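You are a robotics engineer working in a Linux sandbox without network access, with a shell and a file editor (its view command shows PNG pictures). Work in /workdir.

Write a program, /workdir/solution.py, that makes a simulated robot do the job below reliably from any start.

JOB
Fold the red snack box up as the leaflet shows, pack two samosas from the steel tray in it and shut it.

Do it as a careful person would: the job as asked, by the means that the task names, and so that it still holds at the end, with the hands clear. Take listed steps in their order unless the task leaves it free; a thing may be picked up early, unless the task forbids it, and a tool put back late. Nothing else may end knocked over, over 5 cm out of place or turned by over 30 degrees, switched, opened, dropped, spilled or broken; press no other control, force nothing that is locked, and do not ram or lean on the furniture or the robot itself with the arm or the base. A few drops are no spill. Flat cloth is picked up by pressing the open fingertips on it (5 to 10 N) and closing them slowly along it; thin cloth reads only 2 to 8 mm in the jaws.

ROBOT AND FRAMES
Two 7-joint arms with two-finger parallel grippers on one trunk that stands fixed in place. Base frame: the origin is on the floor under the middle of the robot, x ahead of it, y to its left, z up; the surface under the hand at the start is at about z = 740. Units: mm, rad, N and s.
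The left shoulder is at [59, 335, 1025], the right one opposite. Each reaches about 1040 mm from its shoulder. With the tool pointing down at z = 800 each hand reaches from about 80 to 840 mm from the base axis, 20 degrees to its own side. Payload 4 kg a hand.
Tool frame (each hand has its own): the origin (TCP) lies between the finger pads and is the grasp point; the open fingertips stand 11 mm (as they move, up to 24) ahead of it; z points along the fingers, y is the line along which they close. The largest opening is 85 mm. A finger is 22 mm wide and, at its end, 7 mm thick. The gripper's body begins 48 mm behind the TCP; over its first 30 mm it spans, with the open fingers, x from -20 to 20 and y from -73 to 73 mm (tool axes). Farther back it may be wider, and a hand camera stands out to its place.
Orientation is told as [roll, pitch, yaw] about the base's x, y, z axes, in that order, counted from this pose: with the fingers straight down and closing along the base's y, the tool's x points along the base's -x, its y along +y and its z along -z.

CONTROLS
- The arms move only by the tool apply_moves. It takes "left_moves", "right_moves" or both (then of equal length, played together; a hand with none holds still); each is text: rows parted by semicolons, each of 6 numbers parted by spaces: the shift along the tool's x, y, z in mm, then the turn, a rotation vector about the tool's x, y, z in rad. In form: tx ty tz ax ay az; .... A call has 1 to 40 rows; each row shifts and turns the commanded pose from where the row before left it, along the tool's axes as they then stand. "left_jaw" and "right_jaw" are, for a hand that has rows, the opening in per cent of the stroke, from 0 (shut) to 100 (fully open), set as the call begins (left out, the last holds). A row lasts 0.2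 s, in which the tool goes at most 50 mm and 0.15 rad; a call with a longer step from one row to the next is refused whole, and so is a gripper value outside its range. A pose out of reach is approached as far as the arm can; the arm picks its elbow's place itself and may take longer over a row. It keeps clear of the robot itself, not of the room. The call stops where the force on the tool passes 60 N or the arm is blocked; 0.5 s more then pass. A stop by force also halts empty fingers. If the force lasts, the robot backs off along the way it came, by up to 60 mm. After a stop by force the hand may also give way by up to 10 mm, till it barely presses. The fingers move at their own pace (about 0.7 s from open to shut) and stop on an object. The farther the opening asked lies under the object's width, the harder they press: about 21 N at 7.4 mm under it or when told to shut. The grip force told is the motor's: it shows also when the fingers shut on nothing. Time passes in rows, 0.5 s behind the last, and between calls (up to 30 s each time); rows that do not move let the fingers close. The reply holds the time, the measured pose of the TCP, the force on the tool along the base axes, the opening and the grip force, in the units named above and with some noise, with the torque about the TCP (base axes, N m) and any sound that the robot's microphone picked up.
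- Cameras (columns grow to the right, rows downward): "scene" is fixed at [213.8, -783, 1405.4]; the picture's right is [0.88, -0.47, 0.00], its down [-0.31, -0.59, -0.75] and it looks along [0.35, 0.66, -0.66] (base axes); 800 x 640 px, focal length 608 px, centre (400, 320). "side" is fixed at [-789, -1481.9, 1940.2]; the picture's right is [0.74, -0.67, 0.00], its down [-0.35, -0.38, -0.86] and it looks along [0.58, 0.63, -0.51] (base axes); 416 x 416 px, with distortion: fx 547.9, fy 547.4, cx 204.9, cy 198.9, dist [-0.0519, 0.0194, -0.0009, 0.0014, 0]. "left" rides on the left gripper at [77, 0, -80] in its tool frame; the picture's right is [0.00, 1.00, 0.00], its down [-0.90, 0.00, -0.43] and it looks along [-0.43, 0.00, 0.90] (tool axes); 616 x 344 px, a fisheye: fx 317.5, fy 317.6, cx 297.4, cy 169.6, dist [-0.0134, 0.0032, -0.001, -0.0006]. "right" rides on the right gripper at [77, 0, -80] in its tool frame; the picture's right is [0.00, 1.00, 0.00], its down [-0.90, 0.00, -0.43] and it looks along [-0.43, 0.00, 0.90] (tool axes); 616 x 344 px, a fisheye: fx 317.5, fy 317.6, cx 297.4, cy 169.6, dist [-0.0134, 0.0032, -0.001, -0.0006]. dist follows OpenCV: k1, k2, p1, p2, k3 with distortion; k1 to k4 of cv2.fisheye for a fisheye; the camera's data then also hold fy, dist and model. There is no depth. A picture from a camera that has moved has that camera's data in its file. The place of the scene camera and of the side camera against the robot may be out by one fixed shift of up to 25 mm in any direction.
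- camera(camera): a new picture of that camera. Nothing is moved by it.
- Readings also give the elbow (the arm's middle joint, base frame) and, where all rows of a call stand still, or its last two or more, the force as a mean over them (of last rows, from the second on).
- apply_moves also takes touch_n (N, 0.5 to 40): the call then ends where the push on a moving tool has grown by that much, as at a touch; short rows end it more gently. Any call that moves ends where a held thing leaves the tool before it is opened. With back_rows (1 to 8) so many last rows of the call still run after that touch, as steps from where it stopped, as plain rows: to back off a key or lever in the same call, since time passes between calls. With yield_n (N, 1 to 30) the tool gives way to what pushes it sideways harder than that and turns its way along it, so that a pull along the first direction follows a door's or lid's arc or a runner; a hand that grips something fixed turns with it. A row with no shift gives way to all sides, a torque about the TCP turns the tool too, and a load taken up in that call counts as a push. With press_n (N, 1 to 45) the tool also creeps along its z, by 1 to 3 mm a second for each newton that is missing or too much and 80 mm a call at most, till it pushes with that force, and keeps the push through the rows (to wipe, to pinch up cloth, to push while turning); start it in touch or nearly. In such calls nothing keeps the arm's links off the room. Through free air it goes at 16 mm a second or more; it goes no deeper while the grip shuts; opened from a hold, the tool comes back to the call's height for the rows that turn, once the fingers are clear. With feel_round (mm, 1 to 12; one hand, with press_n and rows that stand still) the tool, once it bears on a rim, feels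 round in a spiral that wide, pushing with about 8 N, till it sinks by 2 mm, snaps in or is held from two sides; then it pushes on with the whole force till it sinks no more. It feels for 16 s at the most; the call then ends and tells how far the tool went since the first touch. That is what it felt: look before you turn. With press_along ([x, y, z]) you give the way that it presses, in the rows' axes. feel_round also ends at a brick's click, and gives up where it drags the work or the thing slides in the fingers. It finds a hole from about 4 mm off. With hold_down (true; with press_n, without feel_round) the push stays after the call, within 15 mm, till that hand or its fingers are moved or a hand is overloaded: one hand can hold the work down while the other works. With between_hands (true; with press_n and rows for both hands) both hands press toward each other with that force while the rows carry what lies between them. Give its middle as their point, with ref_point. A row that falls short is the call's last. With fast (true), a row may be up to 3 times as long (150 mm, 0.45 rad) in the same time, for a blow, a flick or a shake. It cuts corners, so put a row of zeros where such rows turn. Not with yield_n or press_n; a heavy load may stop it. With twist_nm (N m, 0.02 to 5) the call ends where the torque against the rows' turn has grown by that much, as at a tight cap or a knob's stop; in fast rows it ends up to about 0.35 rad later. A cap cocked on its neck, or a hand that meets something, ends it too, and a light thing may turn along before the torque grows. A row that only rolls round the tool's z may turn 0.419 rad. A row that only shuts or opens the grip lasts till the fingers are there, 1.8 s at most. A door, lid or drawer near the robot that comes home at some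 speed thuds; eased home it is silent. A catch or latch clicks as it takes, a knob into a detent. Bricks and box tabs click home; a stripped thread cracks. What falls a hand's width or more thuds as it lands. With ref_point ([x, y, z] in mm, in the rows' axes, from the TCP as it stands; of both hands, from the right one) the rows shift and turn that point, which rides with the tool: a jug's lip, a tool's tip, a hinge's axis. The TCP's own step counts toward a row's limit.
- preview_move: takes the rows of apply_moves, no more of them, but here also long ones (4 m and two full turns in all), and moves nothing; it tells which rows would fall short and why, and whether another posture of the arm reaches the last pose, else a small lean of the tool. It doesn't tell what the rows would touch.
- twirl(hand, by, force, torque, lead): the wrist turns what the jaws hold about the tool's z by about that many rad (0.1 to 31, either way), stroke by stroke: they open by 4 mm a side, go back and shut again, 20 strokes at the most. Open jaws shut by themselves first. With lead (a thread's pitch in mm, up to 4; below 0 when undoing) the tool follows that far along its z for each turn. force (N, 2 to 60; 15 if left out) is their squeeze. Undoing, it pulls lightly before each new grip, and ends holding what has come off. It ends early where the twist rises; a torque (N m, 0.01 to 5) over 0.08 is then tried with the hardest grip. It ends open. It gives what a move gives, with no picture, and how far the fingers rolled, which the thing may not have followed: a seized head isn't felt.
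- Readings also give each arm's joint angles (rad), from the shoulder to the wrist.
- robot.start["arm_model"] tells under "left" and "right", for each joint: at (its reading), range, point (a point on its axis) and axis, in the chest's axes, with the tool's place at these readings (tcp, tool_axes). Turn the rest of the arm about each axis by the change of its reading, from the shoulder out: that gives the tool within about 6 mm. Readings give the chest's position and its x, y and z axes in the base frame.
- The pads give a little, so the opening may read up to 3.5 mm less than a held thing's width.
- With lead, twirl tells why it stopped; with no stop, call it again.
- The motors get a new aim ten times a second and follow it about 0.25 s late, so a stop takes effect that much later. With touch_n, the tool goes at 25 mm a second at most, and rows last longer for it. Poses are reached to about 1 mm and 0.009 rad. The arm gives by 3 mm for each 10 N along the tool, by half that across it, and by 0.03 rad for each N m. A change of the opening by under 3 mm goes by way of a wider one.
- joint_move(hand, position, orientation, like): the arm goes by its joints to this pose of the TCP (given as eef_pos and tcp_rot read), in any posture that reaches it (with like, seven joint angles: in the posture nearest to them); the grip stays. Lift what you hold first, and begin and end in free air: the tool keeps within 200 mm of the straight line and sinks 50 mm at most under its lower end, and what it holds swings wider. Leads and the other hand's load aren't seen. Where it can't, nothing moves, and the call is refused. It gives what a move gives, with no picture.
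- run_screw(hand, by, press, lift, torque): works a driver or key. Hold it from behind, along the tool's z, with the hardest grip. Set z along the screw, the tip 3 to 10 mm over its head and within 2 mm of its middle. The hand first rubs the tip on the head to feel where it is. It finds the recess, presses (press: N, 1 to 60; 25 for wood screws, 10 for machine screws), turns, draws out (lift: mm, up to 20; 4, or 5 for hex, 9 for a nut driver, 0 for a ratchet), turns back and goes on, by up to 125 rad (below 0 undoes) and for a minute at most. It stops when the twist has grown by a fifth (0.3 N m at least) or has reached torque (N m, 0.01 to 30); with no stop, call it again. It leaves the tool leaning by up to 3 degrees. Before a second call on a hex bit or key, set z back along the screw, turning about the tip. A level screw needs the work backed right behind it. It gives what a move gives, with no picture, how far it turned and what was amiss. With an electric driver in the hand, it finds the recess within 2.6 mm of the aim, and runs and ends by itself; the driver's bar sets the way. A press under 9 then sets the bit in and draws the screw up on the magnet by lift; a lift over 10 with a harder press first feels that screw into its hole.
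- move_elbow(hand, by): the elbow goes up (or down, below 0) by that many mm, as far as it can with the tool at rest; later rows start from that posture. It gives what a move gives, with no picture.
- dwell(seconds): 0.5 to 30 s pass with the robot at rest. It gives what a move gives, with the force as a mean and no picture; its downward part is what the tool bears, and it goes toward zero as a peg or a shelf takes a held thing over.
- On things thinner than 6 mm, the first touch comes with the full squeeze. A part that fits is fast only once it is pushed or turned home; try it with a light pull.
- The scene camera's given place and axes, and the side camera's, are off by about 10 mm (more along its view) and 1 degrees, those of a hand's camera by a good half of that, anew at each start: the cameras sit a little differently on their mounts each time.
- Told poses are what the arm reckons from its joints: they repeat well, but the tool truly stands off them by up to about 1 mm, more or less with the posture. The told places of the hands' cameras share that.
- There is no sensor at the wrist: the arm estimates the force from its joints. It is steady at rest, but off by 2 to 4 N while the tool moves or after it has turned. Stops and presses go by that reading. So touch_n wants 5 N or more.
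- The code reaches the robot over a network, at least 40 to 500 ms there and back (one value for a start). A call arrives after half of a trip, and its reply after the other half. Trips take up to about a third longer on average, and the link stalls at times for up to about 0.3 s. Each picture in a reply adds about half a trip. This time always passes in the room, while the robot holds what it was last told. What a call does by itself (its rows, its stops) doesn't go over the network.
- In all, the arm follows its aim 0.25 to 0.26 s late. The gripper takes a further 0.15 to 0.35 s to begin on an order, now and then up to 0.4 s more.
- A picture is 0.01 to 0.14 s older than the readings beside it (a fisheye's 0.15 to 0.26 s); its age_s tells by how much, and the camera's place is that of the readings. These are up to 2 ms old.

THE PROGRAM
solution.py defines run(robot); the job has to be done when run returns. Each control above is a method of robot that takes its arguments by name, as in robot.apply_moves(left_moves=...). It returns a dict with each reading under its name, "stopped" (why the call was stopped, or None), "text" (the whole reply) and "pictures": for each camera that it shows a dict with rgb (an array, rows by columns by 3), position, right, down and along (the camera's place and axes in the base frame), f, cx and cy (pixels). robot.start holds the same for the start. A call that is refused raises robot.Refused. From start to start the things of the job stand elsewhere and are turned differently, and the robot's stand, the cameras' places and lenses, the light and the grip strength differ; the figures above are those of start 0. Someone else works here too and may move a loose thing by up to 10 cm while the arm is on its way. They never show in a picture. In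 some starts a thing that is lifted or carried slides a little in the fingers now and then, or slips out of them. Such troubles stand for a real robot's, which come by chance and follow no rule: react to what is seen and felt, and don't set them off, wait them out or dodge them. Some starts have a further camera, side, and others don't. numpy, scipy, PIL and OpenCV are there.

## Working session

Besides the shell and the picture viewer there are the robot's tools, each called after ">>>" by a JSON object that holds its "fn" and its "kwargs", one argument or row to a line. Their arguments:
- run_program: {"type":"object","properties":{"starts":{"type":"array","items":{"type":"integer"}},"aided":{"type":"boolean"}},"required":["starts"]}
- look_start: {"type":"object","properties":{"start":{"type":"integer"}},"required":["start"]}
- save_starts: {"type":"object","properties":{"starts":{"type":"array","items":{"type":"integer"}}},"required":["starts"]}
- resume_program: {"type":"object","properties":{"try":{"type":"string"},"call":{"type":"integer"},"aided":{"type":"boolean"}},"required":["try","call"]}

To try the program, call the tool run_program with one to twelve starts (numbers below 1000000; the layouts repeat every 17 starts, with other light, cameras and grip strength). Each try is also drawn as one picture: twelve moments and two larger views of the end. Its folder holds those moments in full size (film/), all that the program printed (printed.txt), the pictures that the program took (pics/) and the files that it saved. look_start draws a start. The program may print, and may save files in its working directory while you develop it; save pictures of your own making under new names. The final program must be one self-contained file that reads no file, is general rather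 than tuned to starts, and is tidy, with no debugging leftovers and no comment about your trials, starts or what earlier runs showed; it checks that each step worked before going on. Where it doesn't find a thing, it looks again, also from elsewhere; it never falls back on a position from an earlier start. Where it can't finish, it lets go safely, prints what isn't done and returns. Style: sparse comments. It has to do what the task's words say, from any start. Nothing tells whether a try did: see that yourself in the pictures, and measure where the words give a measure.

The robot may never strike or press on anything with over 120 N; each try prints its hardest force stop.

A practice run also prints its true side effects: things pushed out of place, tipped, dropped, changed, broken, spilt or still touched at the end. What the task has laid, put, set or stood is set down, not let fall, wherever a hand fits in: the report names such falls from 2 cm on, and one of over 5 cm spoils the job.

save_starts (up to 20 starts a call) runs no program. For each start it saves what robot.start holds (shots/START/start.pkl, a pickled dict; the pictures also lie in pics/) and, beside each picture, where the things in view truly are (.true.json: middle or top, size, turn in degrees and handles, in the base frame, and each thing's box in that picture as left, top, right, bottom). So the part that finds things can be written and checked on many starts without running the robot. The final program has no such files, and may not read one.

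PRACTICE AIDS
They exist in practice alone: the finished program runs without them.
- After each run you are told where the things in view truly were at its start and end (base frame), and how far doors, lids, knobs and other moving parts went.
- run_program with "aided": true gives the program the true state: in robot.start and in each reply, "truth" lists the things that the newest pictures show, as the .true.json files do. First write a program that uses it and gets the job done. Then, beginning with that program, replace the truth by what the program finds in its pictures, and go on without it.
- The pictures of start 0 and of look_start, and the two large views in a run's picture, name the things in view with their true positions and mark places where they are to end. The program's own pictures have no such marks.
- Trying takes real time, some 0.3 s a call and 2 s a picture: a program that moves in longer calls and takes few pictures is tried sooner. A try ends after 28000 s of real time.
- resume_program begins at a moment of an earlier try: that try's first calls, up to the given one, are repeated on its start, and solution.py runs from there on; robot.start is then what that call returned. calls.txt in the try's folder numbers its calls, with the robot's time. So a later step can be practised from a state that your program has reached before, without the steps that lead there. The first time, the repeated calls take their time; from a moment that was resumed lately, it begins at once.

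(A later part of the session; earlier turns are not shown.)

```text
truly, at the end (base frame, mm): red snack box middle [523.0, -48.0, 741.0], turned -175.0 degrees; samosa middle [558.0, -63.0, 752.0], turned 123.0 degrees; red snack box inside top [523.0, -50.0, 743.0], turned -175.0 degrees; samosa middle [484.0, -56.0, 752.0], turned 3.0 degrees; red snack box lid flap middle [527.0, -108.0, 947.0], turned to 54.8 degrees (shut 90.0, open 0.0); red snack box wall top middle [515.0, 40.0, 791.0], turned to 78.8 degrees (shut 90.0, open 0.0); red snack box left front ear middle [583.0, 46.0, 767.0], turned to 89.6 degrees (shut 90.0, open 0.0); red snack box front wall middle [515.0, 44.0, 766.0], turned to 89.5 degrees (shut 90.0, open 0.0); red snack box inner wall middle [516.0, 37.0, 768.0], turned to 100.2 degrees (shut 90.0, open 0.0); red snack box right front ear middle [448.0, 35.0, 767.0], turned to 89.9 degrees (shut 90.0, open 0.0); red snack box lid middle [531.0, -151.0, 858.0], turned to 63.8 degrees (shut 90.0, open 0.0); red snack box left lid wing middle [620.0, -124.0, 856.0], turned to 94.1 degrees (shut 90.0, open 0.0); red snack box left side middle [619.0, -40.0, 766.0], turned to 88.8 degrees (shut 90.0, open 0.0); steel tray middle [502.0, 258.0, 745.0], turned -39.0 degrees; red snack box right lid wing middle [436.0, -139.0, 856.0], turned to 85.9 degrees (shut 90.0, open 0.0); red snack box right side middle [426.0, -56.0, 766.0], turned to 88.6 degrees (shut 90.0, open 0.0)
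truly, parts that move: red snack box back wall turns from 90 (shut) to 0 (open) degrees: -0 at the start, -2.2 to 87 on the way, 42.6 at the end; red snack box left back ear turns from 90 (shut) to 0 (open) degrees: 0 at the start, -5.8 to 151.3 on the way, 88.4 at the end; red snack box left side turns from 90 (shut) to 0 (open) degrees: 0 at the start, 0 to 137.4 on the way, 88.8 at the end; red snack box lid turns from 90 (shut) to 0 (open) degrees: 0 at the start, -1.1 to 105.5 on the way, 63.8 at the end; red snack box right back ear turns from 90 (shut) to 0 (open) degrees: 0 at the start, -17 to 153.8 on the way, 90 at the end; red snack box left lid wing turns from 90 (shut) to 0 (open) degrees: 0 at the start, 0 to 160 on the way, 94.1 at the end; red snack box right side turns from 90 (shut) to 0 (open) degrees: 0 at the start, 0 to 142.3 on the way, 88.6 at the end; red snack box right front ear turns from 90 (shut) to 0 (open) degrees: -0 at the start, -17 to 134.8 on the way, 89.9 at the end
retreat at 255
retry bend the far wing (3,)
retreat at 349
retry bend the flap (3,)
retreat at 439
retry shut the lid (3,)
retreat at 456
retry shut the lid (6,)
retreat at 473
retreat at 487
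Stopped: could not shut the lid. Not done: shut the lid.

start 4: the program ran to its end; ended at 817 s after 357 calls; force stops 0; side effects: none; picture: runs/060_start4/film.png
truly, at the start (base frame, mm): red snack box middle [457.0, -39.0, 741.0], turned 167.0 degrees; samosa middle [464.0, 284.0, 753.0], turned -56.0 degrees; red snack box inside top [456.0, -41.0, 743.0], turned 167.0 degrees; samosa middle [527.0, 339.0, 753.0], turned 144.0 degrees; red snack box right side middle [339.0, -13.0, 741.0], turned to 0.0 degrees (shut 90.0, open 0.0); steel tray middle [494.0, 312.0, 745.0], turned 132.0 degrees; red snack box right back ear middle [314.0, -126.0, 741.0], turned to 0.0 degrees (shut 90.0, open 0.0); red snack box back wall middle [432.0, -153.0, 741.0], turned to -0.0 degrees (shut 90.0, open 0.0); red snack box right front ear middle [364.0, 102.0, 741.0], turned to -0.0 degrees (shut 90.0, open 0.0); red snack box front wall middle [482.0, 74.0, 741.0], turned to -0.0 degrees (shut 90.0, open 0.0); red snack box wall top middle [488.0, 102.0, 741.0], turned to -0.0 degrees (shut 90.0, open 0.0); red snack box left side middle [575.0, -65.0, 741.0], turned to 0.0 degrees (shut 90.0, open 0.0); red snack box inner wall middle [494.0, 128.0, 741.0], turned to 0.0 degrees (shut 90.0, open 0.0); red snack box right lid wing middle [298.0, -240.0, 741.0], turned to 0.0 degrees (shut 90.0, open 0.0); red snack box left back ear middle [550.0, -178.0, 741.0], turned to 0.0 degrees (shut 90.0, open 0.0); red snack box lid middle [407.0, -261.0, 741.0], turned to 0.0 degrees (shut 90.0, open 0.0)
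truly, at the end (base frame, mm): red snack box middle [463.0, -37.0, 741.0], turned 178.0 degrees; samosa middle [464.0, 284.0, 753.0], turned -56.0 degrees; red snack box inside top [463.0, -38.0, 743.0], turned 178.0 degrees; samosa middle [527.0, 339.0, 753.0], turned 144.0 degrees; red snack box lid flap middle [460.0, -175.0, 960.0], turned to 36.1 degrees (shut 90.0, open 0.0); red snack box wall top middle [466.0, 52.0, 791.0], turned to 81.5 degrees (shut 90.0, open 0.0); red snack box left front ear middle [533.0, 50.0, 767.0], turned to 89.6 degrees (shut 90.0, open 0.0); red snack box front wall middle [466.0, 55.0, 766.0], turned to 89.5 degrees (shut 90.0, open 0.0); red snack box inner wall middle [466.0, 48.0, 767.0], turned to 97.5 degrees (shut 90.0, open 0.0); red snack box left lid wing middle [549.0, -160.0, 862.0], turned to 99.9 degrees (shut 90.0, open 0.0); red snack box lid middle [459.0, -176.0, 857.0], turned to 47.3 degrees (shut 90.0, open 0.0); red snack box right front ear middle [398.0, 54.0, 767.0], turned to 89.6 degrees (shut 90.0, open 0.0); red snack box left side middle [560.0, -39.0, 766.0], turned to 88.8 degrees (shut 90.0, open 0.0); red snack box right lid wing middle [371.0, -156.0, 862.0], turned to 99.1 degrees (shut 90.0, open 0.0); red snack box right side middle [366.0, -34.0, 766.0], turned to 88.8 degrees (shut 90.0, open 0.0); steel tray middle [494.0, 312.0, 745.0], turned 132.0 degrees
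truly, parts that move: red snack box right side turns from 90 (shut) to 0 (open) degrees: 0 at the start, 0 to 140.7 on the way, 88.8 at the end; red snack box right back ear turns from 90 (shut) to 0 (open) degrees: 0 at the start, -12.7 to 153.9 on the way, 89.5 at the end; red snack box back wall turns from 90 (shut) to 0 (open) degrees: -0 at the start, -2.2 to 89.5 on the way, 36.8 at the end; red snack box right front ear turns from 90 (shut) to 0 (open) degrees: -0 at the start, -12.8 to 136 on the way, 89.6 at the end; red snack box front wall turns from 90 (shut) to 0 (open) degrees: -0 at the start, -0.1 to 92.2 on the way, 89.5 at the end; red snack box wall top turns from 90 (shut) to 0 (open) degrees: -0 at the start, -0 to 82.7 on the way, 81.5 at the end; red snack box left side turns from 90 (shut) to 0 (open) degrees: 0 at the start, 0 to 138.1 on the way, 88.8 at the end; red snack box inner wall turns from 90 (shut) to 0 (open) degrees: 0 at the start, 0 to 130.7 on the way, 97.5 at the end
retreat at 256
retry bend the far wing (3,)
retreat at 350
retreat at 352
Stopped: stopped in row 5 (right hand): the arm was blocked (hand on the other arm); the commanded pose is now the measured one. Not done: bend the flap, pack two samosas, shut the lid.

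start 6: the program ran to its end; ended at 517 s after 221 calls; force stops 0; side effects: none; picture: runs/060_start6/film.png
truly, at the start (base frame, mm): red snack box middle [481.0, -151.0, 741.0], turned 161.0 degrees; samosa middle [358.0, 136.0, 753.0], turned -32.0 degrees; red snack box inside top [480.0, -152.0, 743.0], turned 161.0 degrees; samosa middle [416.0, 195.0, 753.0], turned 128.0 degrees; red snack box left back ear middle [558.0, -299.0, 741.0], turned to 0.0 degrees (shut 90.0, open 0.0); red snack box back wall middle [443.0, -261.0, 741.0], turned to -0.0 degrees (shut 90.0, open 0.0); red snack box left side middle [596.0, -190.0, 741.0], turned to 0.0 degrees (shut 90.0, open 0.0); leaflet middle [757.0, -223.0, 873.0], turned -101.0 degrees; red snack box left lid wing middle [511.0, -405.0, 741.0], turned to 0.0 degrees (shut 90.0, open 0.0); red snack box lid middle [407.0, -366.0, 741.0], turned to 0.0 degrees (shut 90.0, open 0.0); steel tray middle [388.0, 165.0, 745.0], turned -44.0 degrees; red snack box right back ear middle [329.0, -221.0, 741.0], turned to 0.0 degrees (shut 90.0, open 0.0); red snack box left front ear middle [634.0, -79.0, 741.0], turned to -0.0 degrees (shut 90.0, open 0.0); red snack box front wall middle [519.0, -41.0, 741.0], turned to -0.0 degrees (shut 90.0, open 0.0); red snack box right side middle [366.0, -111.0, 741.0], turned to 0.0 degrees (shut 90.0, open 0.0); red snack box right lid wing middle [301.0, -333.0, 741.0], turned to 0.0 degrees (shut 90.0, open 0.0)
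truly, at the end (base frame, mm): red snack box middle [495.0, -69.0, 741.0], turned -127.0 degrees; samosa middle [358.0, 136.0, 753.0], turned -32.0 degrees; red snack box inside top [496.0, -70.0, 743.0], turned -127.0 degrees; samosa middle [416.0, 195.0, 753.0], turned 128.0 degrees; red snack box left side middle [555.0, 12.0, 766.0], turned to 81.3 degrees (shut 90.0, open 0.0); red snack box inner wall middle [409.0, -4.0, 802.0], turned to 69.4 degrees (shut 90.0, open 0.0); red snack box left front ear middle [463.0, 45.0, 770.0], turned to 80.3 degrees (shut 90.0, open 0.0); red snack box left back ear middle [610.0, -63.0, 770.0], turned to 88.3 degrees (shut 90.0, open 0.0); red snack box wall top middle [395.0, 6.0, 783.0], turned to 18.9 degrees (shut 90.0, open 0.0); red snack box front wall middle [409.0, -4.0, 761.0], turned to 50.6 degrees (shut 90.0, open 0.0); red snack box right back ear middle [520.0, -178.0, 769.0], turned to 93.7 degrees (shut 90.0, open 0.0); red snack box right lid wing middle [612.0, -296.0, 742.0], turned to 0.1 degrees (shut 90.0, open 0.0); red snack box right front ear middle [378.0, -70.0, 770.0], turned to 81.3 degrees (shut 90.0, open 0.0); red snack box back wall middle [588.0, -138.0, 742.0], turned to 0.1 degrees (shut 90.0, open 0.0); red snack box right side middle [435.0, -148.0, 766.0], turned to 82.6 degrees (shut 90.0, open 0.0); red snack box lid middle [676.0, -205.0, 742.0], turned to -0.1 degrees (shut 90.0, open 0.0)
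truly, parts that move: red snack box left back ear turns from 90 (shut) to 0 (open) degrees: 0 at the start, -8.3 to 152.9 on the way, 88.3 at the end; red snack box back wall turns from 90 (shut) to 0 (open) degrees: -0 at the start, -1.7 to 5.1 on the way, 0.1 at the end; red snack box left side turns from 90 (shut) to 0 (open) degrees: 0 at the start, 0 to 138.6 on the way, 81.3 at the end; red snack box left lid wing turns from 90 (shut) to 0 (open) degrees: 0 at the start, 0 to 0.6 on the way, 0.6 at the end; red snack box lid turns from 90 (shut) to 0 (open) degrees: 0 at the start, -0.3 to 0.4 on the way, -0.1 at the end; red snack box right back ear turns from 90 (shut) to 0 (open) degrees: 0 at the start, -12.8 to 161.6 on the way, 93.7 at the end; red snack box left front ear turns from 90 (shut) to 0 (open) degrees: -0 at the start, -8.3 to 136.1 on the way, 80.3 at the end; red snack box front wall turns from 90 (shut) to 0 (open) degrees: -0 at the start, -0 to 92.2 on the way, 50.6 at the end
retreat at 215
Stopped: the box is not to be seen. Not done: lock the front wall, raise the back wall, bend the far wing, bend the near wing, crease the near wing, crease the far wing, bend the flap, pack two samosas, shut the lid.

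start 7: the program ran to its end; ended at 694 s after 325 calls; force stops 0; side effects: none; picture: runs/060_start7/film.png
truly, at the start (base frame, mm): red snack box middle [432.0, -73.0, 741.0], turned 152.0 degrees; samosa middle [405.0, 344.0, 753.0], turned -167.0 degrees; red snack box inside top [431.0, -75.0, 743.0], turned 152.0 degrees; samosa middle [435.0, 267.0, 753.0], turned 33.0 degrees; red snack box left side middle [539.0, -130.0, 741.0], turned to 0.0 degrees (shut 90.0, open 0.0); leaflet middle [718.0, -34.0, 873.0], turned -82.0 degrees; red snack box left front ear middle [593.0, -25.0, 741.0], turned to -0.0 degrees (shut 90.0, open 0.0); red snack box left back ear middle [485.0, -232.0, 741.0], turned to 0.0 degrees (shut 90.0, open 0.0); red snack box front wall middle [485.0, 30.0, 741.0], turned to -0.0 degrees (shut 90.0, open 0.0); red snack box wall top middle [498.0, 54.0, 741.0], turned to -0.0 degrees (shut 90.0, open 0.0); red snack box back wall middle [378.0, -176.0, 741.0], turned to -0.0 degrees (shut 90.0, open 0.0); red snack box inner wall middle [511.0, 79.0, 741.0], turned to 0.0 degrees (shut 90.0, open 0.0); steel tray middle [421.0, 307.0, 745.0], turned 21.0 degrees; red snack box right side middle [324.0, -17.0, 741.0], turned to 0.0 degrees (shut 90.0, open 0.0); red snack box right front ear middle [379.0, 87.0, 741.0], turned to -0.0 degrees (shut 90.0, open 0.0); red snack box left lid wing middle [423.0, -329.0, 741.0], turned to 0.0 degrees (shut 90.0, open 0.0)
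truly, at the end (base frame, mm): red snack box middle [440.0, -75.0, 741.0], turned -180.0 degrees; samosa middle [405.0, 344.0, 753.0], turned -167.0 degrees; red snack box inside top [440.0, -76.0, 743.0], turned -180.0 degrees; samosa middle [435.0, 267.0, 753.0], turned 33.0 degrees; red snack box lid flap middle [440.0, -165.0, 967.0], turned to -1.0 degrees (shut 90.0, open 0.0); red snack box wall top middle [440.0, 14.0, 791.0], turned to 80.7 degrees (shut 90.0, open 0.0); red snack box left front ear middle [508.0, 14.0, 767.0], turned to 89.6 degrees (shut 90.0, open 0.0); red snack box front wall middle [440.0, 17.0, 766.0], turned to 89.5 degrees (shut 90.0, open 0.0); red snack box inner wall middle [440.0, 10.0, 768.0], turned to 98.3 degrees (shut 90.0, open 0.0); red snack box lid middle [441.0, -184.0, 863.0], turned to 53.4 degrees (shut 90.0, open 0.0); red snack box left lid wing middle [545.0, -169.0, 863.0], turned to 50.0 degrees (shut 90.0, open 0.0); red snack box right front ear middle [372.0, 14.0, 767.0], turned to 89.6 degrees (shut 90.0, open 0.0); red snack box left side middle [537.0, -74.0, 766.0], turned to 88.7 degrees (shut 90.0, open 0.0); red snack box right lid wing middle [329.0, -184.0, 866.0], turned to 0.1 degrees (shut 90.0, open 0.0); leaflet middle [718.0, -33.0, 873.0], turned -82.0 degrees; red snack box right side middle [343.0, -75.0, 766.0], turned to 88.7 degrees (shut 90.0, open 0.0)
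truly, parts that move: red snack box left side turns from 90 (shut) to 0 (open) degrees: 0 at the start, 0 to 139.7 on the way, 88.7 at the end; red snack box left front ear turns from 90 (shut) to 0 (open) degrees: -0 at the start, -10.6 to 136.2 on the way, 89.6 at the end; red snack box left back ear turns from 90 (shut) to 0 (open) degrees: 0 at the start, -10.6 to 152.8 on the way, 89.4 at the end; red snack box front wall turns from 90 (shut) to 0 (open) degrees: -0 at the start, -0.1 to 90.9 on the way, 89.5 at the end; red snack box wall top turns from 90 (shut) to 0 (open) degrees: -0 at the start, -0 to 82.9 on the way, 80.7 at the end; red snack box back wall turns from 90 (shut) to 0 (open) degrees: -0 at the start, -2.2 to 90.2 on the way, 49.2 at the end; red snack box inner wall turns from 90 (shut) to 0 (open) degrees: 0 at the start, 0 to 123.2 on the way, 98.3 at the end; red snack box right side turns from 90 (shut) to 0 (open) degrees: 0 at the start, 0 to 140 on the way, 88.7 at the end
retreat at 257
retry bend the far wing (3,)
retreat at 282
retry bend the far wing (6,)
retreat at 306
retreat at 319
Stopped: could not bend the far wing. Not done: bend the far wing, bend the near wing, crease the near wing, crease the far wing, bend the flap, pack two samosas, shut the lid.

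start 8: the program ran to its end; ended at 513 s after 202 calls; force stops 0; side effects: none; picture: runs/060_start8/film.png
truly, at the start (base frame, mm): red snack box middle [480.0, -325.0, 741.0], turned 168.0 degrees; samosa middle [480.0, 34.0, 753.0], turned -41.0 degrees; red snack box inside top [480.0, -327.0, 743.0], turned 168.0 degrees; samosa middle [526.0, 104.0, 753.0], turned 159.0 degrees; red snack box back wall middle [456.0, -439.0, 741.0], turned to -0.0 degrees (shut 90.0, open 0.0); red snack box right side middle [362.0, -299.0, 741.0], turned to 0.0 degrees (shut 90.0, open 0.0); red snack box right back ear middle [338.0, -412.0, 741.0], turned to 0.0 degrees (shut 90.0, open 0.0); red snack box left side middle [599.0, -351.0, 741.0], turned to 0.0 degrees (shut 90.0, open 0.0); red snack box left back ear middle [574.0, -464.0, 741.0], turned to 0.0 degrees (shut 90.0, open 0.0); red snack box front wall middle [505.0, -211.0, 741.0], turned to -0.0 degrees (shut 90.0, open 0.0); steel tray middle [501.0, 69.0, 745.0], turned 147.0 degrees; red snack box lid middle [432.0, -547.0, 741.0], turned to 0.0 degrees (shut 90.0, open 0.0); red snack box wall top middle [511.0, -184.0, 741.0], turned to -0.0 degrees (shut 90.0, open 0.0); red snack box right front ear middle [387.0, -184.0, 741.0], turned to -0.0 degrees (shut 90.0, open 0.0); red snack box left front ear middle [624.0, -236.0, 741.0], turned to -0.0 degrees (shut 90.0, open 0.0); red snack box right lid wing middle [323.0, -527.0, 741.0], turned to 0.0 degrees (shut 90.0, open 0.0)
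truly, at the end (base frame, mm): red snack box middle [445.0, -297.0, 741.0], turned 175.0 degrees; samosa middle [480.0, 34.0, 753.0], turned -41.0 degrees; red snack box inside top [444.0, -299.0, 743.0], turned 175.0 degrees; samosa middle [526.0, 104.0, 753.0], turned 159.0 degrees; red snack box inner wall middle [453.0, -197.0, 797.0], turned to 70.2 degrees (shut 90.0, open 0.0); red snack box wall top middle [454.0, -175.0, 783.0], turned to 33.2 degrees (shut 90.0, open 0.0); red snack box front wall middle [453.0, -191.0, 761.0], turned to 51.5 degrees (shut 90.0, open 0.0); red snack box right front ear middle [381.0, -199.0, 769.0], turned to 81.7 degrees (shut 90.0, open 0.0); red snack box left front ear middle [523.0, -210.0, 770.0], turned to 80.8 degrees (shut 90.0, open 0.0); red snack box right side middle [345.0, -289.0, 766.0], turned to 82.9 degrees (shut 90.0, open 0.0); red snack box right back ear middle [366.0, -379.0, 769.0], turned to 89.9 degrees (shut 90.0, open 0.0); red snack box left side middle [544.0, -305.0, 766.0], turned to 81.7 degrees (shut 90.0, open 0.0); red snack box back wall middle [435.0, -413.0, 742.0], turned to 0.1 degrees (shut 90.0, open 0.0); red snack box left back ear middle [510.0, -391.0, 770.0], turned to 88.8 degrees (shut 90.0, open 0.0); red snack box lid middle [427.0, -524.0, 742.0], turned to -0.1 degrees (shut 90.0, open 0.0); red snack box right lid wing middle [316.0, -518.0, 742.0], turned to 0.0 degrees (shut 90.0, open 0.0)
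truly, parts that move: red snack box back wall turns from 90 (shut) to 0 (open) degrees: -0 at the start, -1.4 to 3.3 on the way, 0.1 at the end; red snack box right side turns from 90 (shut) to 0 (open) degrees: 0 at the start, 0 to 140.9 on the way, 82.9 at the end; red snack box right back ear turns from 90 (shut) to 0 (open) degrees: 0 at the start, -13.2 to 153.9 on the way, 89.9 at the end; red snack box left side turns from 90 (shut) to 0 (open) degrees: 0 at the start, -0.1 to 138.8 on the way, 81.7 at the end; red snack box left back ear turns from 90 (shut) to 0 (open) degrees: 0 at the start, -8.8 to 152.9 on the way, 88.8 at the end; red snack box front wall turns from 90 (shut) to 0 (open) degrees: -0 at the start, -0.1 to 91.3 on the way, 51.5 at the end; red snack box lid turns from 90 (shut) to 0 (open) degrees: 0 at the start, -0.5 to 3.2 on the way, -0.1 at the end; red snack box wall top turns from 90 (shut) to 0 (open) degrees: -0 at the start, -0 to 59.6 on the way, 33.2 at the end
retreat at 197
retreat at 200
Stopped: stopped in row 5 (left hand): the arm was blocked (hand on the other arm); the commanded pose is now the measured one. Not done: lock the front wall, raise the back wall, bend the far wing, bend the near wing, crease the near wing, crease the far wing, bend the flap, pack two samosas, shut the lid.

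start 9: the program ran to its end; ended at 460 s after 220 calls; force stops 0; side effects: none; picture: runs/060_start9/film.png
truly, at the start (base frame, mm): red snack box middle [591.0, -158.0, 741.0], turned -158.0 degrees; samosa middle [465.0, 135.0, 753.0], turned -68.0 degrees; red snack box inside top [592.0, -160.0, 743.0], turned -158.0 degrees; samosa middle [537.0, 176.0, 753.0], turned 132.0 degrees; red snack box right side middle [479.0, -203.0, 741.0], turned to 0.0 degrees (shut 90.0, open 0.0); red snack box right back ear middle [521.0, -310.0, 741.0], turned to 0.0 degrees (shut 90.0, open 0.0); red snack box right front ear middle [435.0, -94.0, 741.0], turned to -0.0 degrees (shut 90.0, open 0.0); red snack box back wall middle [634.0, -266.0, 741.0], turned to -0.0 degrees (shut 90.0, open 0.0); red snack box front wall middle [548.0, -50.0, 741.0], turned to -0.0 degrees (shut 90.0, open 0.0); steel tray middle [499.0, 156.0, 745.0], turned 120.0 degrees; red snack box wall top middle [538.0, -24.0, 741.0], turned to -0.0 degrees (shut 90.0, open 0.0); red snack box right lid wing middle [573.0, -413.0, 741.0], turned to 0.0 degrees (shut 90.0, open 0.0); red snack box inner wall middle [528.0, 1.0, 741.0], turned to 0.0 degrees (shut 90.0, open 0.0); red snack box lid middle [675.0, -370.0, 741.0], turned to 0.0 degrees (shut 90.0, open 0.0); red snack box left side middle [704.0, -114.0, 741.0], turned to 0.0 degrees (shut 90.0, open 0.0); red snack box left back ear middle [746.0, -221.0, 741.0], turned to 0.0 degrees (shut 90.0, open 0.0)
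truly, at the end (base frame, mm): red snack box middle [515.0, -76.0, 741.0], turned -117.0 degrees; samosa middle [465.0, 135.0, 753.0], turned -68.0 degrees; red snack box inside top [517.0, -77.0, 743.0], turned -117.0 degrees; samosa middle [537.0, 176.0, 753.0], turned 132.0 degrees; red snack box left side middle [560.0, 14.0, 766.0], turned to 81.1 degrees (shut 90.0, open 0.0); red snack box left back ear middle [628.0, -51.0, 770.0], turned to 87.2 degrees (shut 90.0, open 0.0); red snack box inner wall middle [420.0, -28.0, 801.0], turned to 68.1 degrees (shut 90.0, open 0.0); red snack box left front ear middle [464.0, 30.0, 770.0], turned to 79.9 degrees (shut 90.0, open 0.0); red snack box wall top middle [405.0, -20.0, 783.0], turned to 21.0 degrees (shut 90.0, open 0.0); red snack box front wall middle [419.0, -28.0, 760.0], turned to 50.2 degrees (shut 90.0, open 0.0); red snack box right back ear middle [562.0, -180.0, 769.0], turned to 89.7 degrees (shut 90.0, open 0.0); red snack box back wall middle [619.0, -128.0, 742.0], turned to 0.1 degrees (shut 90.0, open 0.0); red snack box right side middle [471.0, -165.0, 766.0], turned to 82.4 degrees (shut 90.0, open 0.0); red snack box right front ear middle [401.0, -98.0, 770.0], turned to 81.0 degrees (shut 90.0, open 0.0); red snack box right lid wing middle [672.0, -279.0, 742.0], turned to 0.0 degrees (shut 90.0, open 0.0); steel tray middle [499.0, 156.0, 745.0], turned 120.0 degrees
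truly, parts that move: red snack box right side turns from 90 (shut) to 0 (open) degrees: 0 at the start, 0 to 140.6 on the way, 82.4 at the end; red snack box right back ear turns from 90 (shut) to 0 (open) degrees: 0 at the start, -12.5 to 155.5 on the way, 89.7 at the end; red snack box right front ear turns from 90 (shut) to 0 (open) degrees: -0 at the start, -12.6 to 135.4 on the way, 81 at the end; red snack box back wall turns from 90 (shut) to 0 (open) degrees: -0 at the start, -1.7 to 1.2 on the way, 0.1 at the end; red snack box front wall turns from 90 (shut) to 0 (open) degrees: -0 at the start, -0.1 to 92.2 on the way, 50.2 at the end; red snack box wall top turns from 90 (shut) to 0 (open) degrees: -0 at the start, -0 to 44.8 on the way, 21 at the end; red snack box right lid wing turns from 90 (shut) to 0 (open) degrees: 0 at the start, 0 to 0 on the way, 0 at the end; red snack box inner wall turns from 90 (shut) to 0 (open) degrees: 0 at the start, 0 to 114.7 on the way, 68.1 at the end
retreat at 214
Stopped: the box is not to be seen. Not done: lock the front wall, raise the back wall, bend the far wing, bend the near wing, crease the near wing, crease the far wing, bend the flap, pack two samosas, shut the lid.

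start 11: the program ran to its end; ended at 848 s after 397 calls; force stops 0; side effects: none; picture: runs/060_start11/film.png
truly, at the start (base frame, mm): red snack box middle [384.0, -157.0, 741.0], turned -164.0 degrees; samosa middle [341.0, 180.0, 753.0], turned -93.0 degrees; red snack box inside top [384.0, -159.0, 743.0], turned -164.0 degrees; samosa middle [421.0, 158.0, 753.0], turned 67.0 degrees; red snack box left back ear middle [532.0, -236.0, 741.0], turned to 0.0 degrees (shut 90.0, open 0.0); red snack box left side middle [501.0, -125.0, 741.0], turned to 0.0 degrees (shut 90.0, open 0.0); red snack box back wall middle [415.0, -269.0, 741.0], turned to -0.0 degrees (shut 90.0, open 0.0); leaflet middle [750.0, -184.0, 873.0], turned -83.0 degrees; red snack box left lid wing middle [553.0, -350.0, 741.0], turned to 0.0 degrees (shut 90.0, open 0.0); steel tray middle [382.0, 167.0, 745.0], turned -105.0 degrees; red snack box lid middle [445.0, -376.0, 741.0], turned to 0.0 degrees (shut 90.0, open 0.0); red snack box left front ear middle [469.0, -12.0, 741.0], turned to -0.0 degrees (shut 90.0, open 0.0); red snack box right back ear middle [298.0, -301.0, 741.0], turned to 0.0 degrees (shut 90.0, open 0.0); red snack box front wall middle [353.0, -45.0, 741.0], turned to -0.0 degrees (shut 90.0, open 0.0); red snack box right side middle [267.0, -190.0, 741.0], turned to 0.0 degrees (shut 90.0, open 0.0); red snack box inner wall middle [338.0, 8.0, 741.0], turned to 0.0 degrees (shut 90.0, open 0.0)
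truly, at the end (base frame, mm): red snack box middle [454.0, -163.0, 741.0], turned 175.0 degrees; samosa middle [341.0, 180.0, 753.0], turned -93.0 degrees; red snack box inside top [454.0, -165.0, 743.0], turned 175.0 degrees; samosa middle [421.0, 158.0, 753.0], turned 67.0 degrees; red snack box lid flap middle [446.0, -251.0, 967.0], turned to -0.6 degrees (shut 90.0, open 0.0); red snack box wall top middle [461.0, -75.0, 791.0], turned to 79.6 degrees (shut 90.0, open 0.0); red snack box left front ear middle [529.0, -81.0, 767.0], turned to 89.6 degrees (shut 90.0, open 0.0); red snack box front wall middle [461.0, -72.0, 766.0], turned to 89.5 degrees (shut 90.0, open 0.0); red snack box inner wall middle [461.0, -79.0, 768.0], turned to 99.5 degrees (shut 90.0, open 0.0); red snack box lid middle [445.0, -271.0, 862.0], turned to 54.2 degrees (shut 90.0, open 0.0); red snack box right front ear middle [393.0, -69.0, 767.0], turned to 89.6 degrees (shut 90.0, open 0.0); red snack box left lid wing middle [553.0, -269.0, 863.0], turned to 34.8 degrees (shut 90.0, open 0.0); red snack box left side middle [550.0, -171.0, 766.0], turned to 88.7 degrees (shut 90.0, open 0.0); red snack box right lid wing middle [358.0, -245.0, 862.0], turned to 101.5 degrees (shut 90.0, open 0.0); red snack box right side middle [357.0, -155.0, 766.0], turned to 88.7 degrees (shut 90.0, open 0.0); steel tray middle [382.0, 167.0, 745.0], turned -105.0 degrees
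truly, parts that move: red snack box left back ear turns from 90 (shut) to 0 (open) degrees: 0 at the start, -7.9 to 151.5 on the way, 87.9 at the end; red snack box left side turns from 90 (shut) to 0 (open) degrees: 0 at the start, 0 to 138.4 on the way, 88.7 at the end; red snack box back wall turns from 90 (shut) to 0 (open) degrees: -0 at the start, -2.3 to 90.5 on the way, 47.9 at the end; red snack box left lid wing turns from 90 (shut) to 0 (open) degrees: 0 at the start, 0 to 97.1 on the way, 34.8 at the end; red snack box lid turns from 90 (shut) to 0 (open) degrees: 0 at the start, -1.1 to 104.1 on the way, 54.2 at the end; red snack box left front ear turns from 90 (shut) to 0 (open) degrees: -0 at the start, -7.9 to 138.1 on the way, 89.6 at the end; red snack box right back ear turns from 90 (shut) to 0 (open) degrees: 0 at the start, -10.9 to 157.8 on the way, 91.5 at the end; red snack box front wall turns from 90 (shut) to 0 (open) degrees: -0 at the start, -0.1 to 90.6 on the way, 89.5 at the end
retry roll the front wall (3,)
retreat at 276
retry bend the far wing (3,)
retreat at 300
retry crease the far wing (3,)
retry crease the far wing (6,)
retreat at 392
Stopped: could not crease the far wing. Not done: crease the far wing, bend the flap, pack two samosas, shut the lid.

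start 12: the program ran to its end; ended at 746 s after 322 calls; force stops 0; side effects: none; picture: runs/060_start12/film.png
truly, at the start (base frame, mm): red snack box middle [404.0, -208.0, 741.0], turned 178.0 degrees; samosa middle [395.0, 133.0, 753.0], turned 48.0 degrees; red snack box inside top [404.0, -209.0, 743.0], turned 178.0 degrees; samosa middle [327.0, 180.0, 753.0], turned -112.0 degrees; steel tray middle [361.0, 155.0, 745.0], turned -124.0 degrees; red snack box back wall middle [401.0, -324.0, 741.0], turned to -0.0 degrees (shut 90.0, open 0.0); red baby t-shirt middle [673.0, 267.0, 760.0], its own corners (two of the hem, then the upper outer ends) [[629.0, 288.0, 741.0], [661.0, 285.0, 742.0], [611.0, 298.0, 743.0], [704.0, 213.0, 741.0]], the middle of its top edge [680.0, 336.0, 742.0], 28% lying open; red snack box left back ear middle [522.0, -327.0, 741.0], turned to 0.0 degrees (shut 90.0, open 0.0); red snack box left side middle [525.0, -211.0, 741.0], turned to 0.0 degrees (shut 90.0, open 0.0); red snack box inner wall middle [409.0, -36.0, 741.0], turned to 0.0 degrees (shut 90.0, open 0.0); red snack box left front ear middle [528.0, -94.0, 741.0], turned to -0.0 degrees (shut 90.0, open 0.0); red snack box lid middle [398.0, -435.0, 741.0], turned to 0.0 degrees (shut 90.0, open 0.0); red snack box wall top middle [408.0, -64.0, 741.0], turned to -0.0 degrees (shut 90.0, open 0.0); red snack box left lid wing middle [509.0, -441.0, 741.0], turned to 0.0 degrees (shut 90.0, open 0.0); red snack box right back ear middle [280.0, -320.0, 741.0], turned to 0.0 degrees (shut 90.0, open 0.0); leaflet middle [694.0, -152.0, 873.0], turned -90.0 degrees
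truly, at the end (base frame, mm): red snack box middle [432.0, -218.0, 741.0], turned -176.0 degrees; samosa middle [395.0, 133.0, 753.0], turned 48.0 degrees; red snack box inside top [432.0, -219.0, 743.0], turned -176.0 degrees; samosa middle [327.0, 180.0, 753.0], turned -112.0 degrees; red snack box lid flap middle [439.0, -310.0, 969.0], turned to -1.1 degrees (shut 90.0, open 0.0); red snack box wall top middle [426.0, -129.0, 791.0], turned to 86.9 degrees (shut 90.0, open 0.0); red snack box left front ear middle [493.0, -125.0, 767.0], turned to 89.6 degrees (shut 90.0, open 0.0); red snack box front wall middle [425.0, -126.0, 766.0], turned to 89.4 degrees (shut 90.0, open 0.0); red snack box inner wall middle [426.0, -133.0, 767.0], turned to 92.3 degrees (shut 90.0, open 0.0); red snack box lid middle [440.0, -327.0, 864.0], turned to 50.7 degrees (shut 90.0, open 0.0); red snack box left lid wing middle [543.0, -305.0, 865.0], turned to 48.9 degrees (shut 90.0, open 0.0); red snack box right front ear middle [358.0, -134.0, 767.0], turned to 89.6 degrees (shut 90.0, open 0.0); red snack box left side middle [529.0, -211.0, 766.0], turned to 89.0 degrees (shut 90.0, open 0.0); leaflet middle [694.0, -152.0, 873.0], turned -90.0 degrees; red snack box right lid wing middle [329.0, -335.0, 867.0], turned to 0.1 degrees (shut 90.0, open 0.0); red snack box right side middle [335.0, -225.0, 766.0], turned to 89.0 degrees (shut 90.0, open 0.0)
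truly, parts that move: red snack box back wall turns from 90 (shut) to 0 (open) degrees: -0 at the start, -2.2 to 90.5 on the way, 48.7 at the end; red snack box left back ear turns from 90 (shut) to 0 (open) degrees: 0 at the start, -9.2 to 153.6 on the way, 89.6 at the end; red snack box left side turns from 90 (shut) to 0 (open) degrees: 0 at the start, 0 to 139 on the way, 89 at the end; red snack box inner wall turns from 90 (shut) to 0 (open) degrees: 0 at the start, 0 to 122.5 on the way, 92.3 at the end; red snack box left front ear turns from 90 (shut) to 0 (open) degrees: -0 at the start, -9.3 to 136.3 on the way, 89.6 at the end; red snack box lid turns from 90 (shut) to 0 (open) degrees: 0 at the start, -1.1 to 106.5 on the way, 50.7 at the end; red snack box wall top turns from 90 (shut) to 0 (open) degrees: -0 at the start, -0 to 89.9 on the way, 86.9 at the end; red snack box left lid wing turns from 90 (shut) to 0 (open) degrees: 0 at the start, 0 to 89.2 on the way, 48.9 at the end
retreat at 255
retry bend the far wing (3,)
retreat at 279
retry bend the far wing (6,)
retreat at 303
retreat at 316
Stopped: could not bend the far wing. Not done: bend the far wing, bend the near wing, crease the near wing, crease the far wing, bend the flap, pack two samosas, shut the lid.

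start 15: the program ran to its end; ended at 541 s after 209 calls; force stops 0; side effects: none; picture: runs/060_start15/film.png
truly, at the start (base frame, mm): red snack box middle [436.0, -215.0, 741.0], turned 169.0 degrees; samosa middle [323.0, 201.0, 753.0], turned -152.0 degrees; red snack box inside top [436.0, -217.0, 743.0], turned 169.0 degrees; samosa middle [370.0, 133.0, 753.0], turned 48.0 degrees; red snack box left side middle [555.0, -238.0, 741.0], turned to 0.0 degrees (shut 90.0, open 0.0); red snack box back wall middle [414.0, -330.0, 741.0], turned to -0.0 degrees (shut 90.0, open 0.0); red snack box left back ear middle [533.0, -352.0, 741.0], turned to 0.0 degrees (shut 90.0, open 0.0); red snack box front wall middle [458.0, -101.0, 741.0], turned to -0.0 degrees (shut 90.0, open 0.0); red snack box left front ear middle [577.0, -123.0, 741.0], turned to -0.0 degrees (shut 90.0, open 0.0); red snack box right side middle [317.0, -193.0, 741.0], turned to 0.0 degrees (shut 90.0, open 0.0); red snack box wall top middle [463.0, -74.0, 741.0], turned to -0.0 degrees (shut 90.0, open 0.0); red snack box right back ear middle [296.0, -307.0, 741.0], turned to 0.0 degrees (shut 90.0, open 0.0); red snack box inner wall middle [468.0, -47.0, 741.0], turned to 0.0 degrees (shut 90.0, open 0.0); red snack box lid middle [394.0, -439.0, 741.0], turned to 0.0 degrees (shut 90.0, open 0.0); red snack box left lid wing middle [502.0, -463.0, 741.0], turned to 0.0 degrees (shut 90.0, open 0.0); steel tray middle [347.0, 168.0, 745.0], turned 36.0 degrees
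truly, at the end (base frame, mm): red snack box middle [468.0, -141.0, 741.0], turned -131.0 degrees; samosa middle [323.0, 201.0, 753.0], turned -152.0 degrees; red snack box inside top [469.0, -142.0, 743.0], turned -131.0 degrees; samosa middle [370.0, 133.0, 753.0], turned 48.0 degrees; red snack box left side middle [534.0, -65.0, 766.0], turned to 81.2 degrees (shut 90.0, open 0.0); red snack box inner wall middle [385.0, -67.0, 804.0], turned to 61.5 degrees (shut 90.0, open 0.0); red snack box left front ear middle [445.0, -25.0, 770.0], turned to 80.0 degrees (shut 90.0, open 0.0); red snack box left back ear middle [583.0, -144.0, 770.0], turned to 89.8 degrees (shut 90.0, open 0.0); red snack box wall top middle [374.0, -58.0, 782.0], turned to 18.3 degrees (shut 90.0, open 0.0); red snack box front wall middle [387.0, -69.0, 760.0], turned to 49.1 degrees (shut 90.0, open 0.0); red snack box right back ear middle [485.0, -252.0, 769.0], turned to 93.2 degrees (shut 90.0, open 0.0); red snack box right lid wing middle [568.0, -376.0, 742.0], turned to 0.4 degrees (shut 90.0, open 0.0); red snack box right front ear middle [352.0, -133.0, 770.0], turned to 80.9 degrees (shut 90.0, open 0.0); red snack box back wall middle [555.0, -217.0, 742.0], turned to 0.0 degrees (shut 90.0, open 0.0); red snack box right side middle [402.0, -215.0, 766.0], turned to 82.6 degrees (shut 90.0, open 0.0); red snack box lid middle [639.0, -291.0, 742.0], turned to -0.0 degrees (shut 90.0, open 0.0)
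truly, parts that move: red snack box left side turns from 90 (shut) to 0 (open) degrees: 0 at the start, 0 to 137.9 on the way, 81.2 at the end; red snack box back wall turns from 90 (shut) to 0 (open) degrees: -0 at the start, -2.1 to 3.3 on the way, 0 at the end; red snack box left back ear turns from 90 (shut) to 0 (open) degrees: 0 at the start, -6.8 to 154.7 on the way, 89.8 at the end; red snack box front wall turns from 90 (shut) to 0 (open) degrees: -0 at the start, -0.1 to 91.2 on the way, 49.1 at the end; red snack box left front ear turns from 90 (shut) to 0 (open) degrees: -0 at the start, -6.9 to 136.5 on the way, 80 at the end; red snack box right side turns from 90 (shut) to 0 (open) degrees: 0 at the start, 0 to 140.7 on the way, 82.6 at the end; red snack box wall top turns from 90 (shut) to 0 (open) degrees: -0 at the start, -0 to 39.5 on the way, 18.3 at the end; red snack box right back ear turns from 90 (shut) to 0 (open) degrees: 0 at the start, -12.8 to 159.9 on the way, 93.2 at the end
retreat at 203
Stopped: the box is not to be seen. Not done: lock the front wall, raise the back wall, bend the far wing, bend the near wing, crease the near wing, crease the far wing, bend the flap, pack two samosas, shut the lid.

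start 16: the program ran to its end; ended at 903 s after 434 calls; force stops 2, the hardest at 62 N; side effects: none; picture: runs/060_start16/film.png
truly, at the start (base frame, mm): red snack box middle [426.0, -112.0, 741.0], turned -164.0 degrees; samosa middle [417.0, 172.0, 753.0], turned 30.0 degrees; red snack box inside top [426.0, -113.0, 743.0], turned -164.0 degrees; samosa middle [393.0, 252.0, 753.0], turned -170.0 degrees; red snack box back wall middle [457.0, -224.0, 741.0], turned to -0.0 degrees (shut 90.0, open 0.0); red snack box left back ear middle [574.0, -190.0, 741.0], turned to 0.0 degrees (shut 90.0, open 0.0); steel tray middle [406.0, 213.0, 745.0], turned 18.0 degrees; red snack box lid middle [488.0, -330.0, 741.0], turned to 0.0 degrees (shut 90.0, open 0.0); red snack box left lid wing middle [596.0, -303.0, 741.0], turned to 0.0 degrees (shut 90.0, open 0.0); red snack box left side middle [542.0, -79.0, 741.0], turned to 0.0 degrees (shut 90.0, open 0.0); leaflet middle [734.0, -87.0, 873.0], turned -90.0 degrees; red snack box right back ear middle [341.0, -256.0, 741.0], turned to 0.0 degrees (shut 90.0, open 0.0); red baby t-shirt middle [673.0, 317.0, 760.0], its own corners (two of the hem, then the upper outer ends) [[629.0, 338.0, 741.0], [661.0, 335.0, 742.0], [611.0, 348.0, 743.0], [704.0, 263.0, 741.0]], the middle of its top edge [680.0, 386.0, 742.0], 28% lying open; red snack box right lid wing middle [382.0, -364.0, 741.0], turned to 0.0 degrees (shut 90.0, open 0.0); red snack box right side middle [309.0, -145.0, 741.0], turned to 0.0 degrees (shut 90.0, open 0.0); red snack box lid flap middle [517.0, -433.0, 741.0], turned to 0.0 degrees (shut 90.0, open 0.0)
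truly, at the end (base frame, mm): red snack box middle [467.0, -67.0, 741.0], turned -178.0 degrees; samosa middle [417.0, 173.0, 753.0], turned 30.0 degrees; red snack box inside top [467.0, -69.0, 743.0], turned -178.0 degrees; samosa middle [393.0, 252.0, 753.0], turned -170.0 degrees; red snack box left lid wing middle [565.0, -288.0, 784.0], turned to 101.0 degrees (shut 90.0, open 0.0); red snack box wall top middle [464.0, 21.0, 791.0], turned to 86.0 degrees (shut 90.0, open 0.0); red snack box lid middle [476.0, -292.0, 765.0], turned to 5.2 degrees (shut 90.0, open 0.0); red snack box left front ear middle [531.0, 24.0, 767.0], turned to 89.6 degrees (shut 90.0, open 0.0); red snack box left back ear middle [540.0, -153.0, 766.0], turned to 89.2 degrees (shut 90.0, open 0.0); red snack box front wall middle [464.0, 24.0, 766.0], turned to 89.4 degrees (shut 90.0, open 0.0); red snack box inner wall middle [464.0, 17.0, 767.0], turned to 93.2 degrees (shut 90.0, open 0.0); red snack box lid flap middle [480.0, -381.0, 803.0], turned to 65.3 degrees (shut 90.0, open 0.0); red snack box back wall middle [472.0, -183.0, 744.0], turned to 6.7 degrees (shut 90.0, open 0.0); red snack box right lid wing middle [388.0, -295.0, 784.0], turned to 99.8 degrees (shut 90.0, open 0.0); red snack box right front ear middle [396.0, 18.0, 767.0], turned to 89.6 degrees (shut 90.0, open 0.0); red snack box right back ear middle [401.0, -157.0, 766.0], turned to 93.3 degrees (shut 90.0, open 0.0)
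truly, parts that move: red snack box back wall turns from 90 (shut) to 0 (open) degrees: -0 at the start, -2.2 to 90.5 on the way, 6.7 at the end; red snack box left back ear turns from 90 (shut) to 0 (open) degrees: 0 at the start, -8.7 to 153.8 on the way, 89.2 at the end; red snack box lid turns from 90 (shut) to 0 (open) degrees: 0 at the start, -1.1 to 21 on the way, 5.2 at the end; red snack box left lid wing turns from 90 (shut) to 0 (open) degrees: 0 at the start, -0.1 to 171.7 on the way, 101 at the end; red snack box left side turns from 90 (shut) to 0 (open) degrees: 0 at the start, 0 to 138.8 on the way, 89 at the end; red snack box right back ear turns from 90 (shut) to 0 (open) degrees: 0 at the start, -11.2 to 162.3 on the way, 93.3 at the end; red snack box right lid wing turns from 90 (shut) to 0 (open) degrees: 0 at the start, 0 to 169.7 on the way, 99.8 at the end; red snack box right side turns from 90 (shut) to 0 (open) degrees: 0 at the start, 0 to 139.9 on the way, 89 at the end
retry lock the front wall (3,)
retry bend the flap (3,)
retreat at 389
retry bend the flap (6,)
retreat at 415
retreat at 428
Stopped: could not bend the flap. Not done: bend the flap, pack two samosas, shut the lid.
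```

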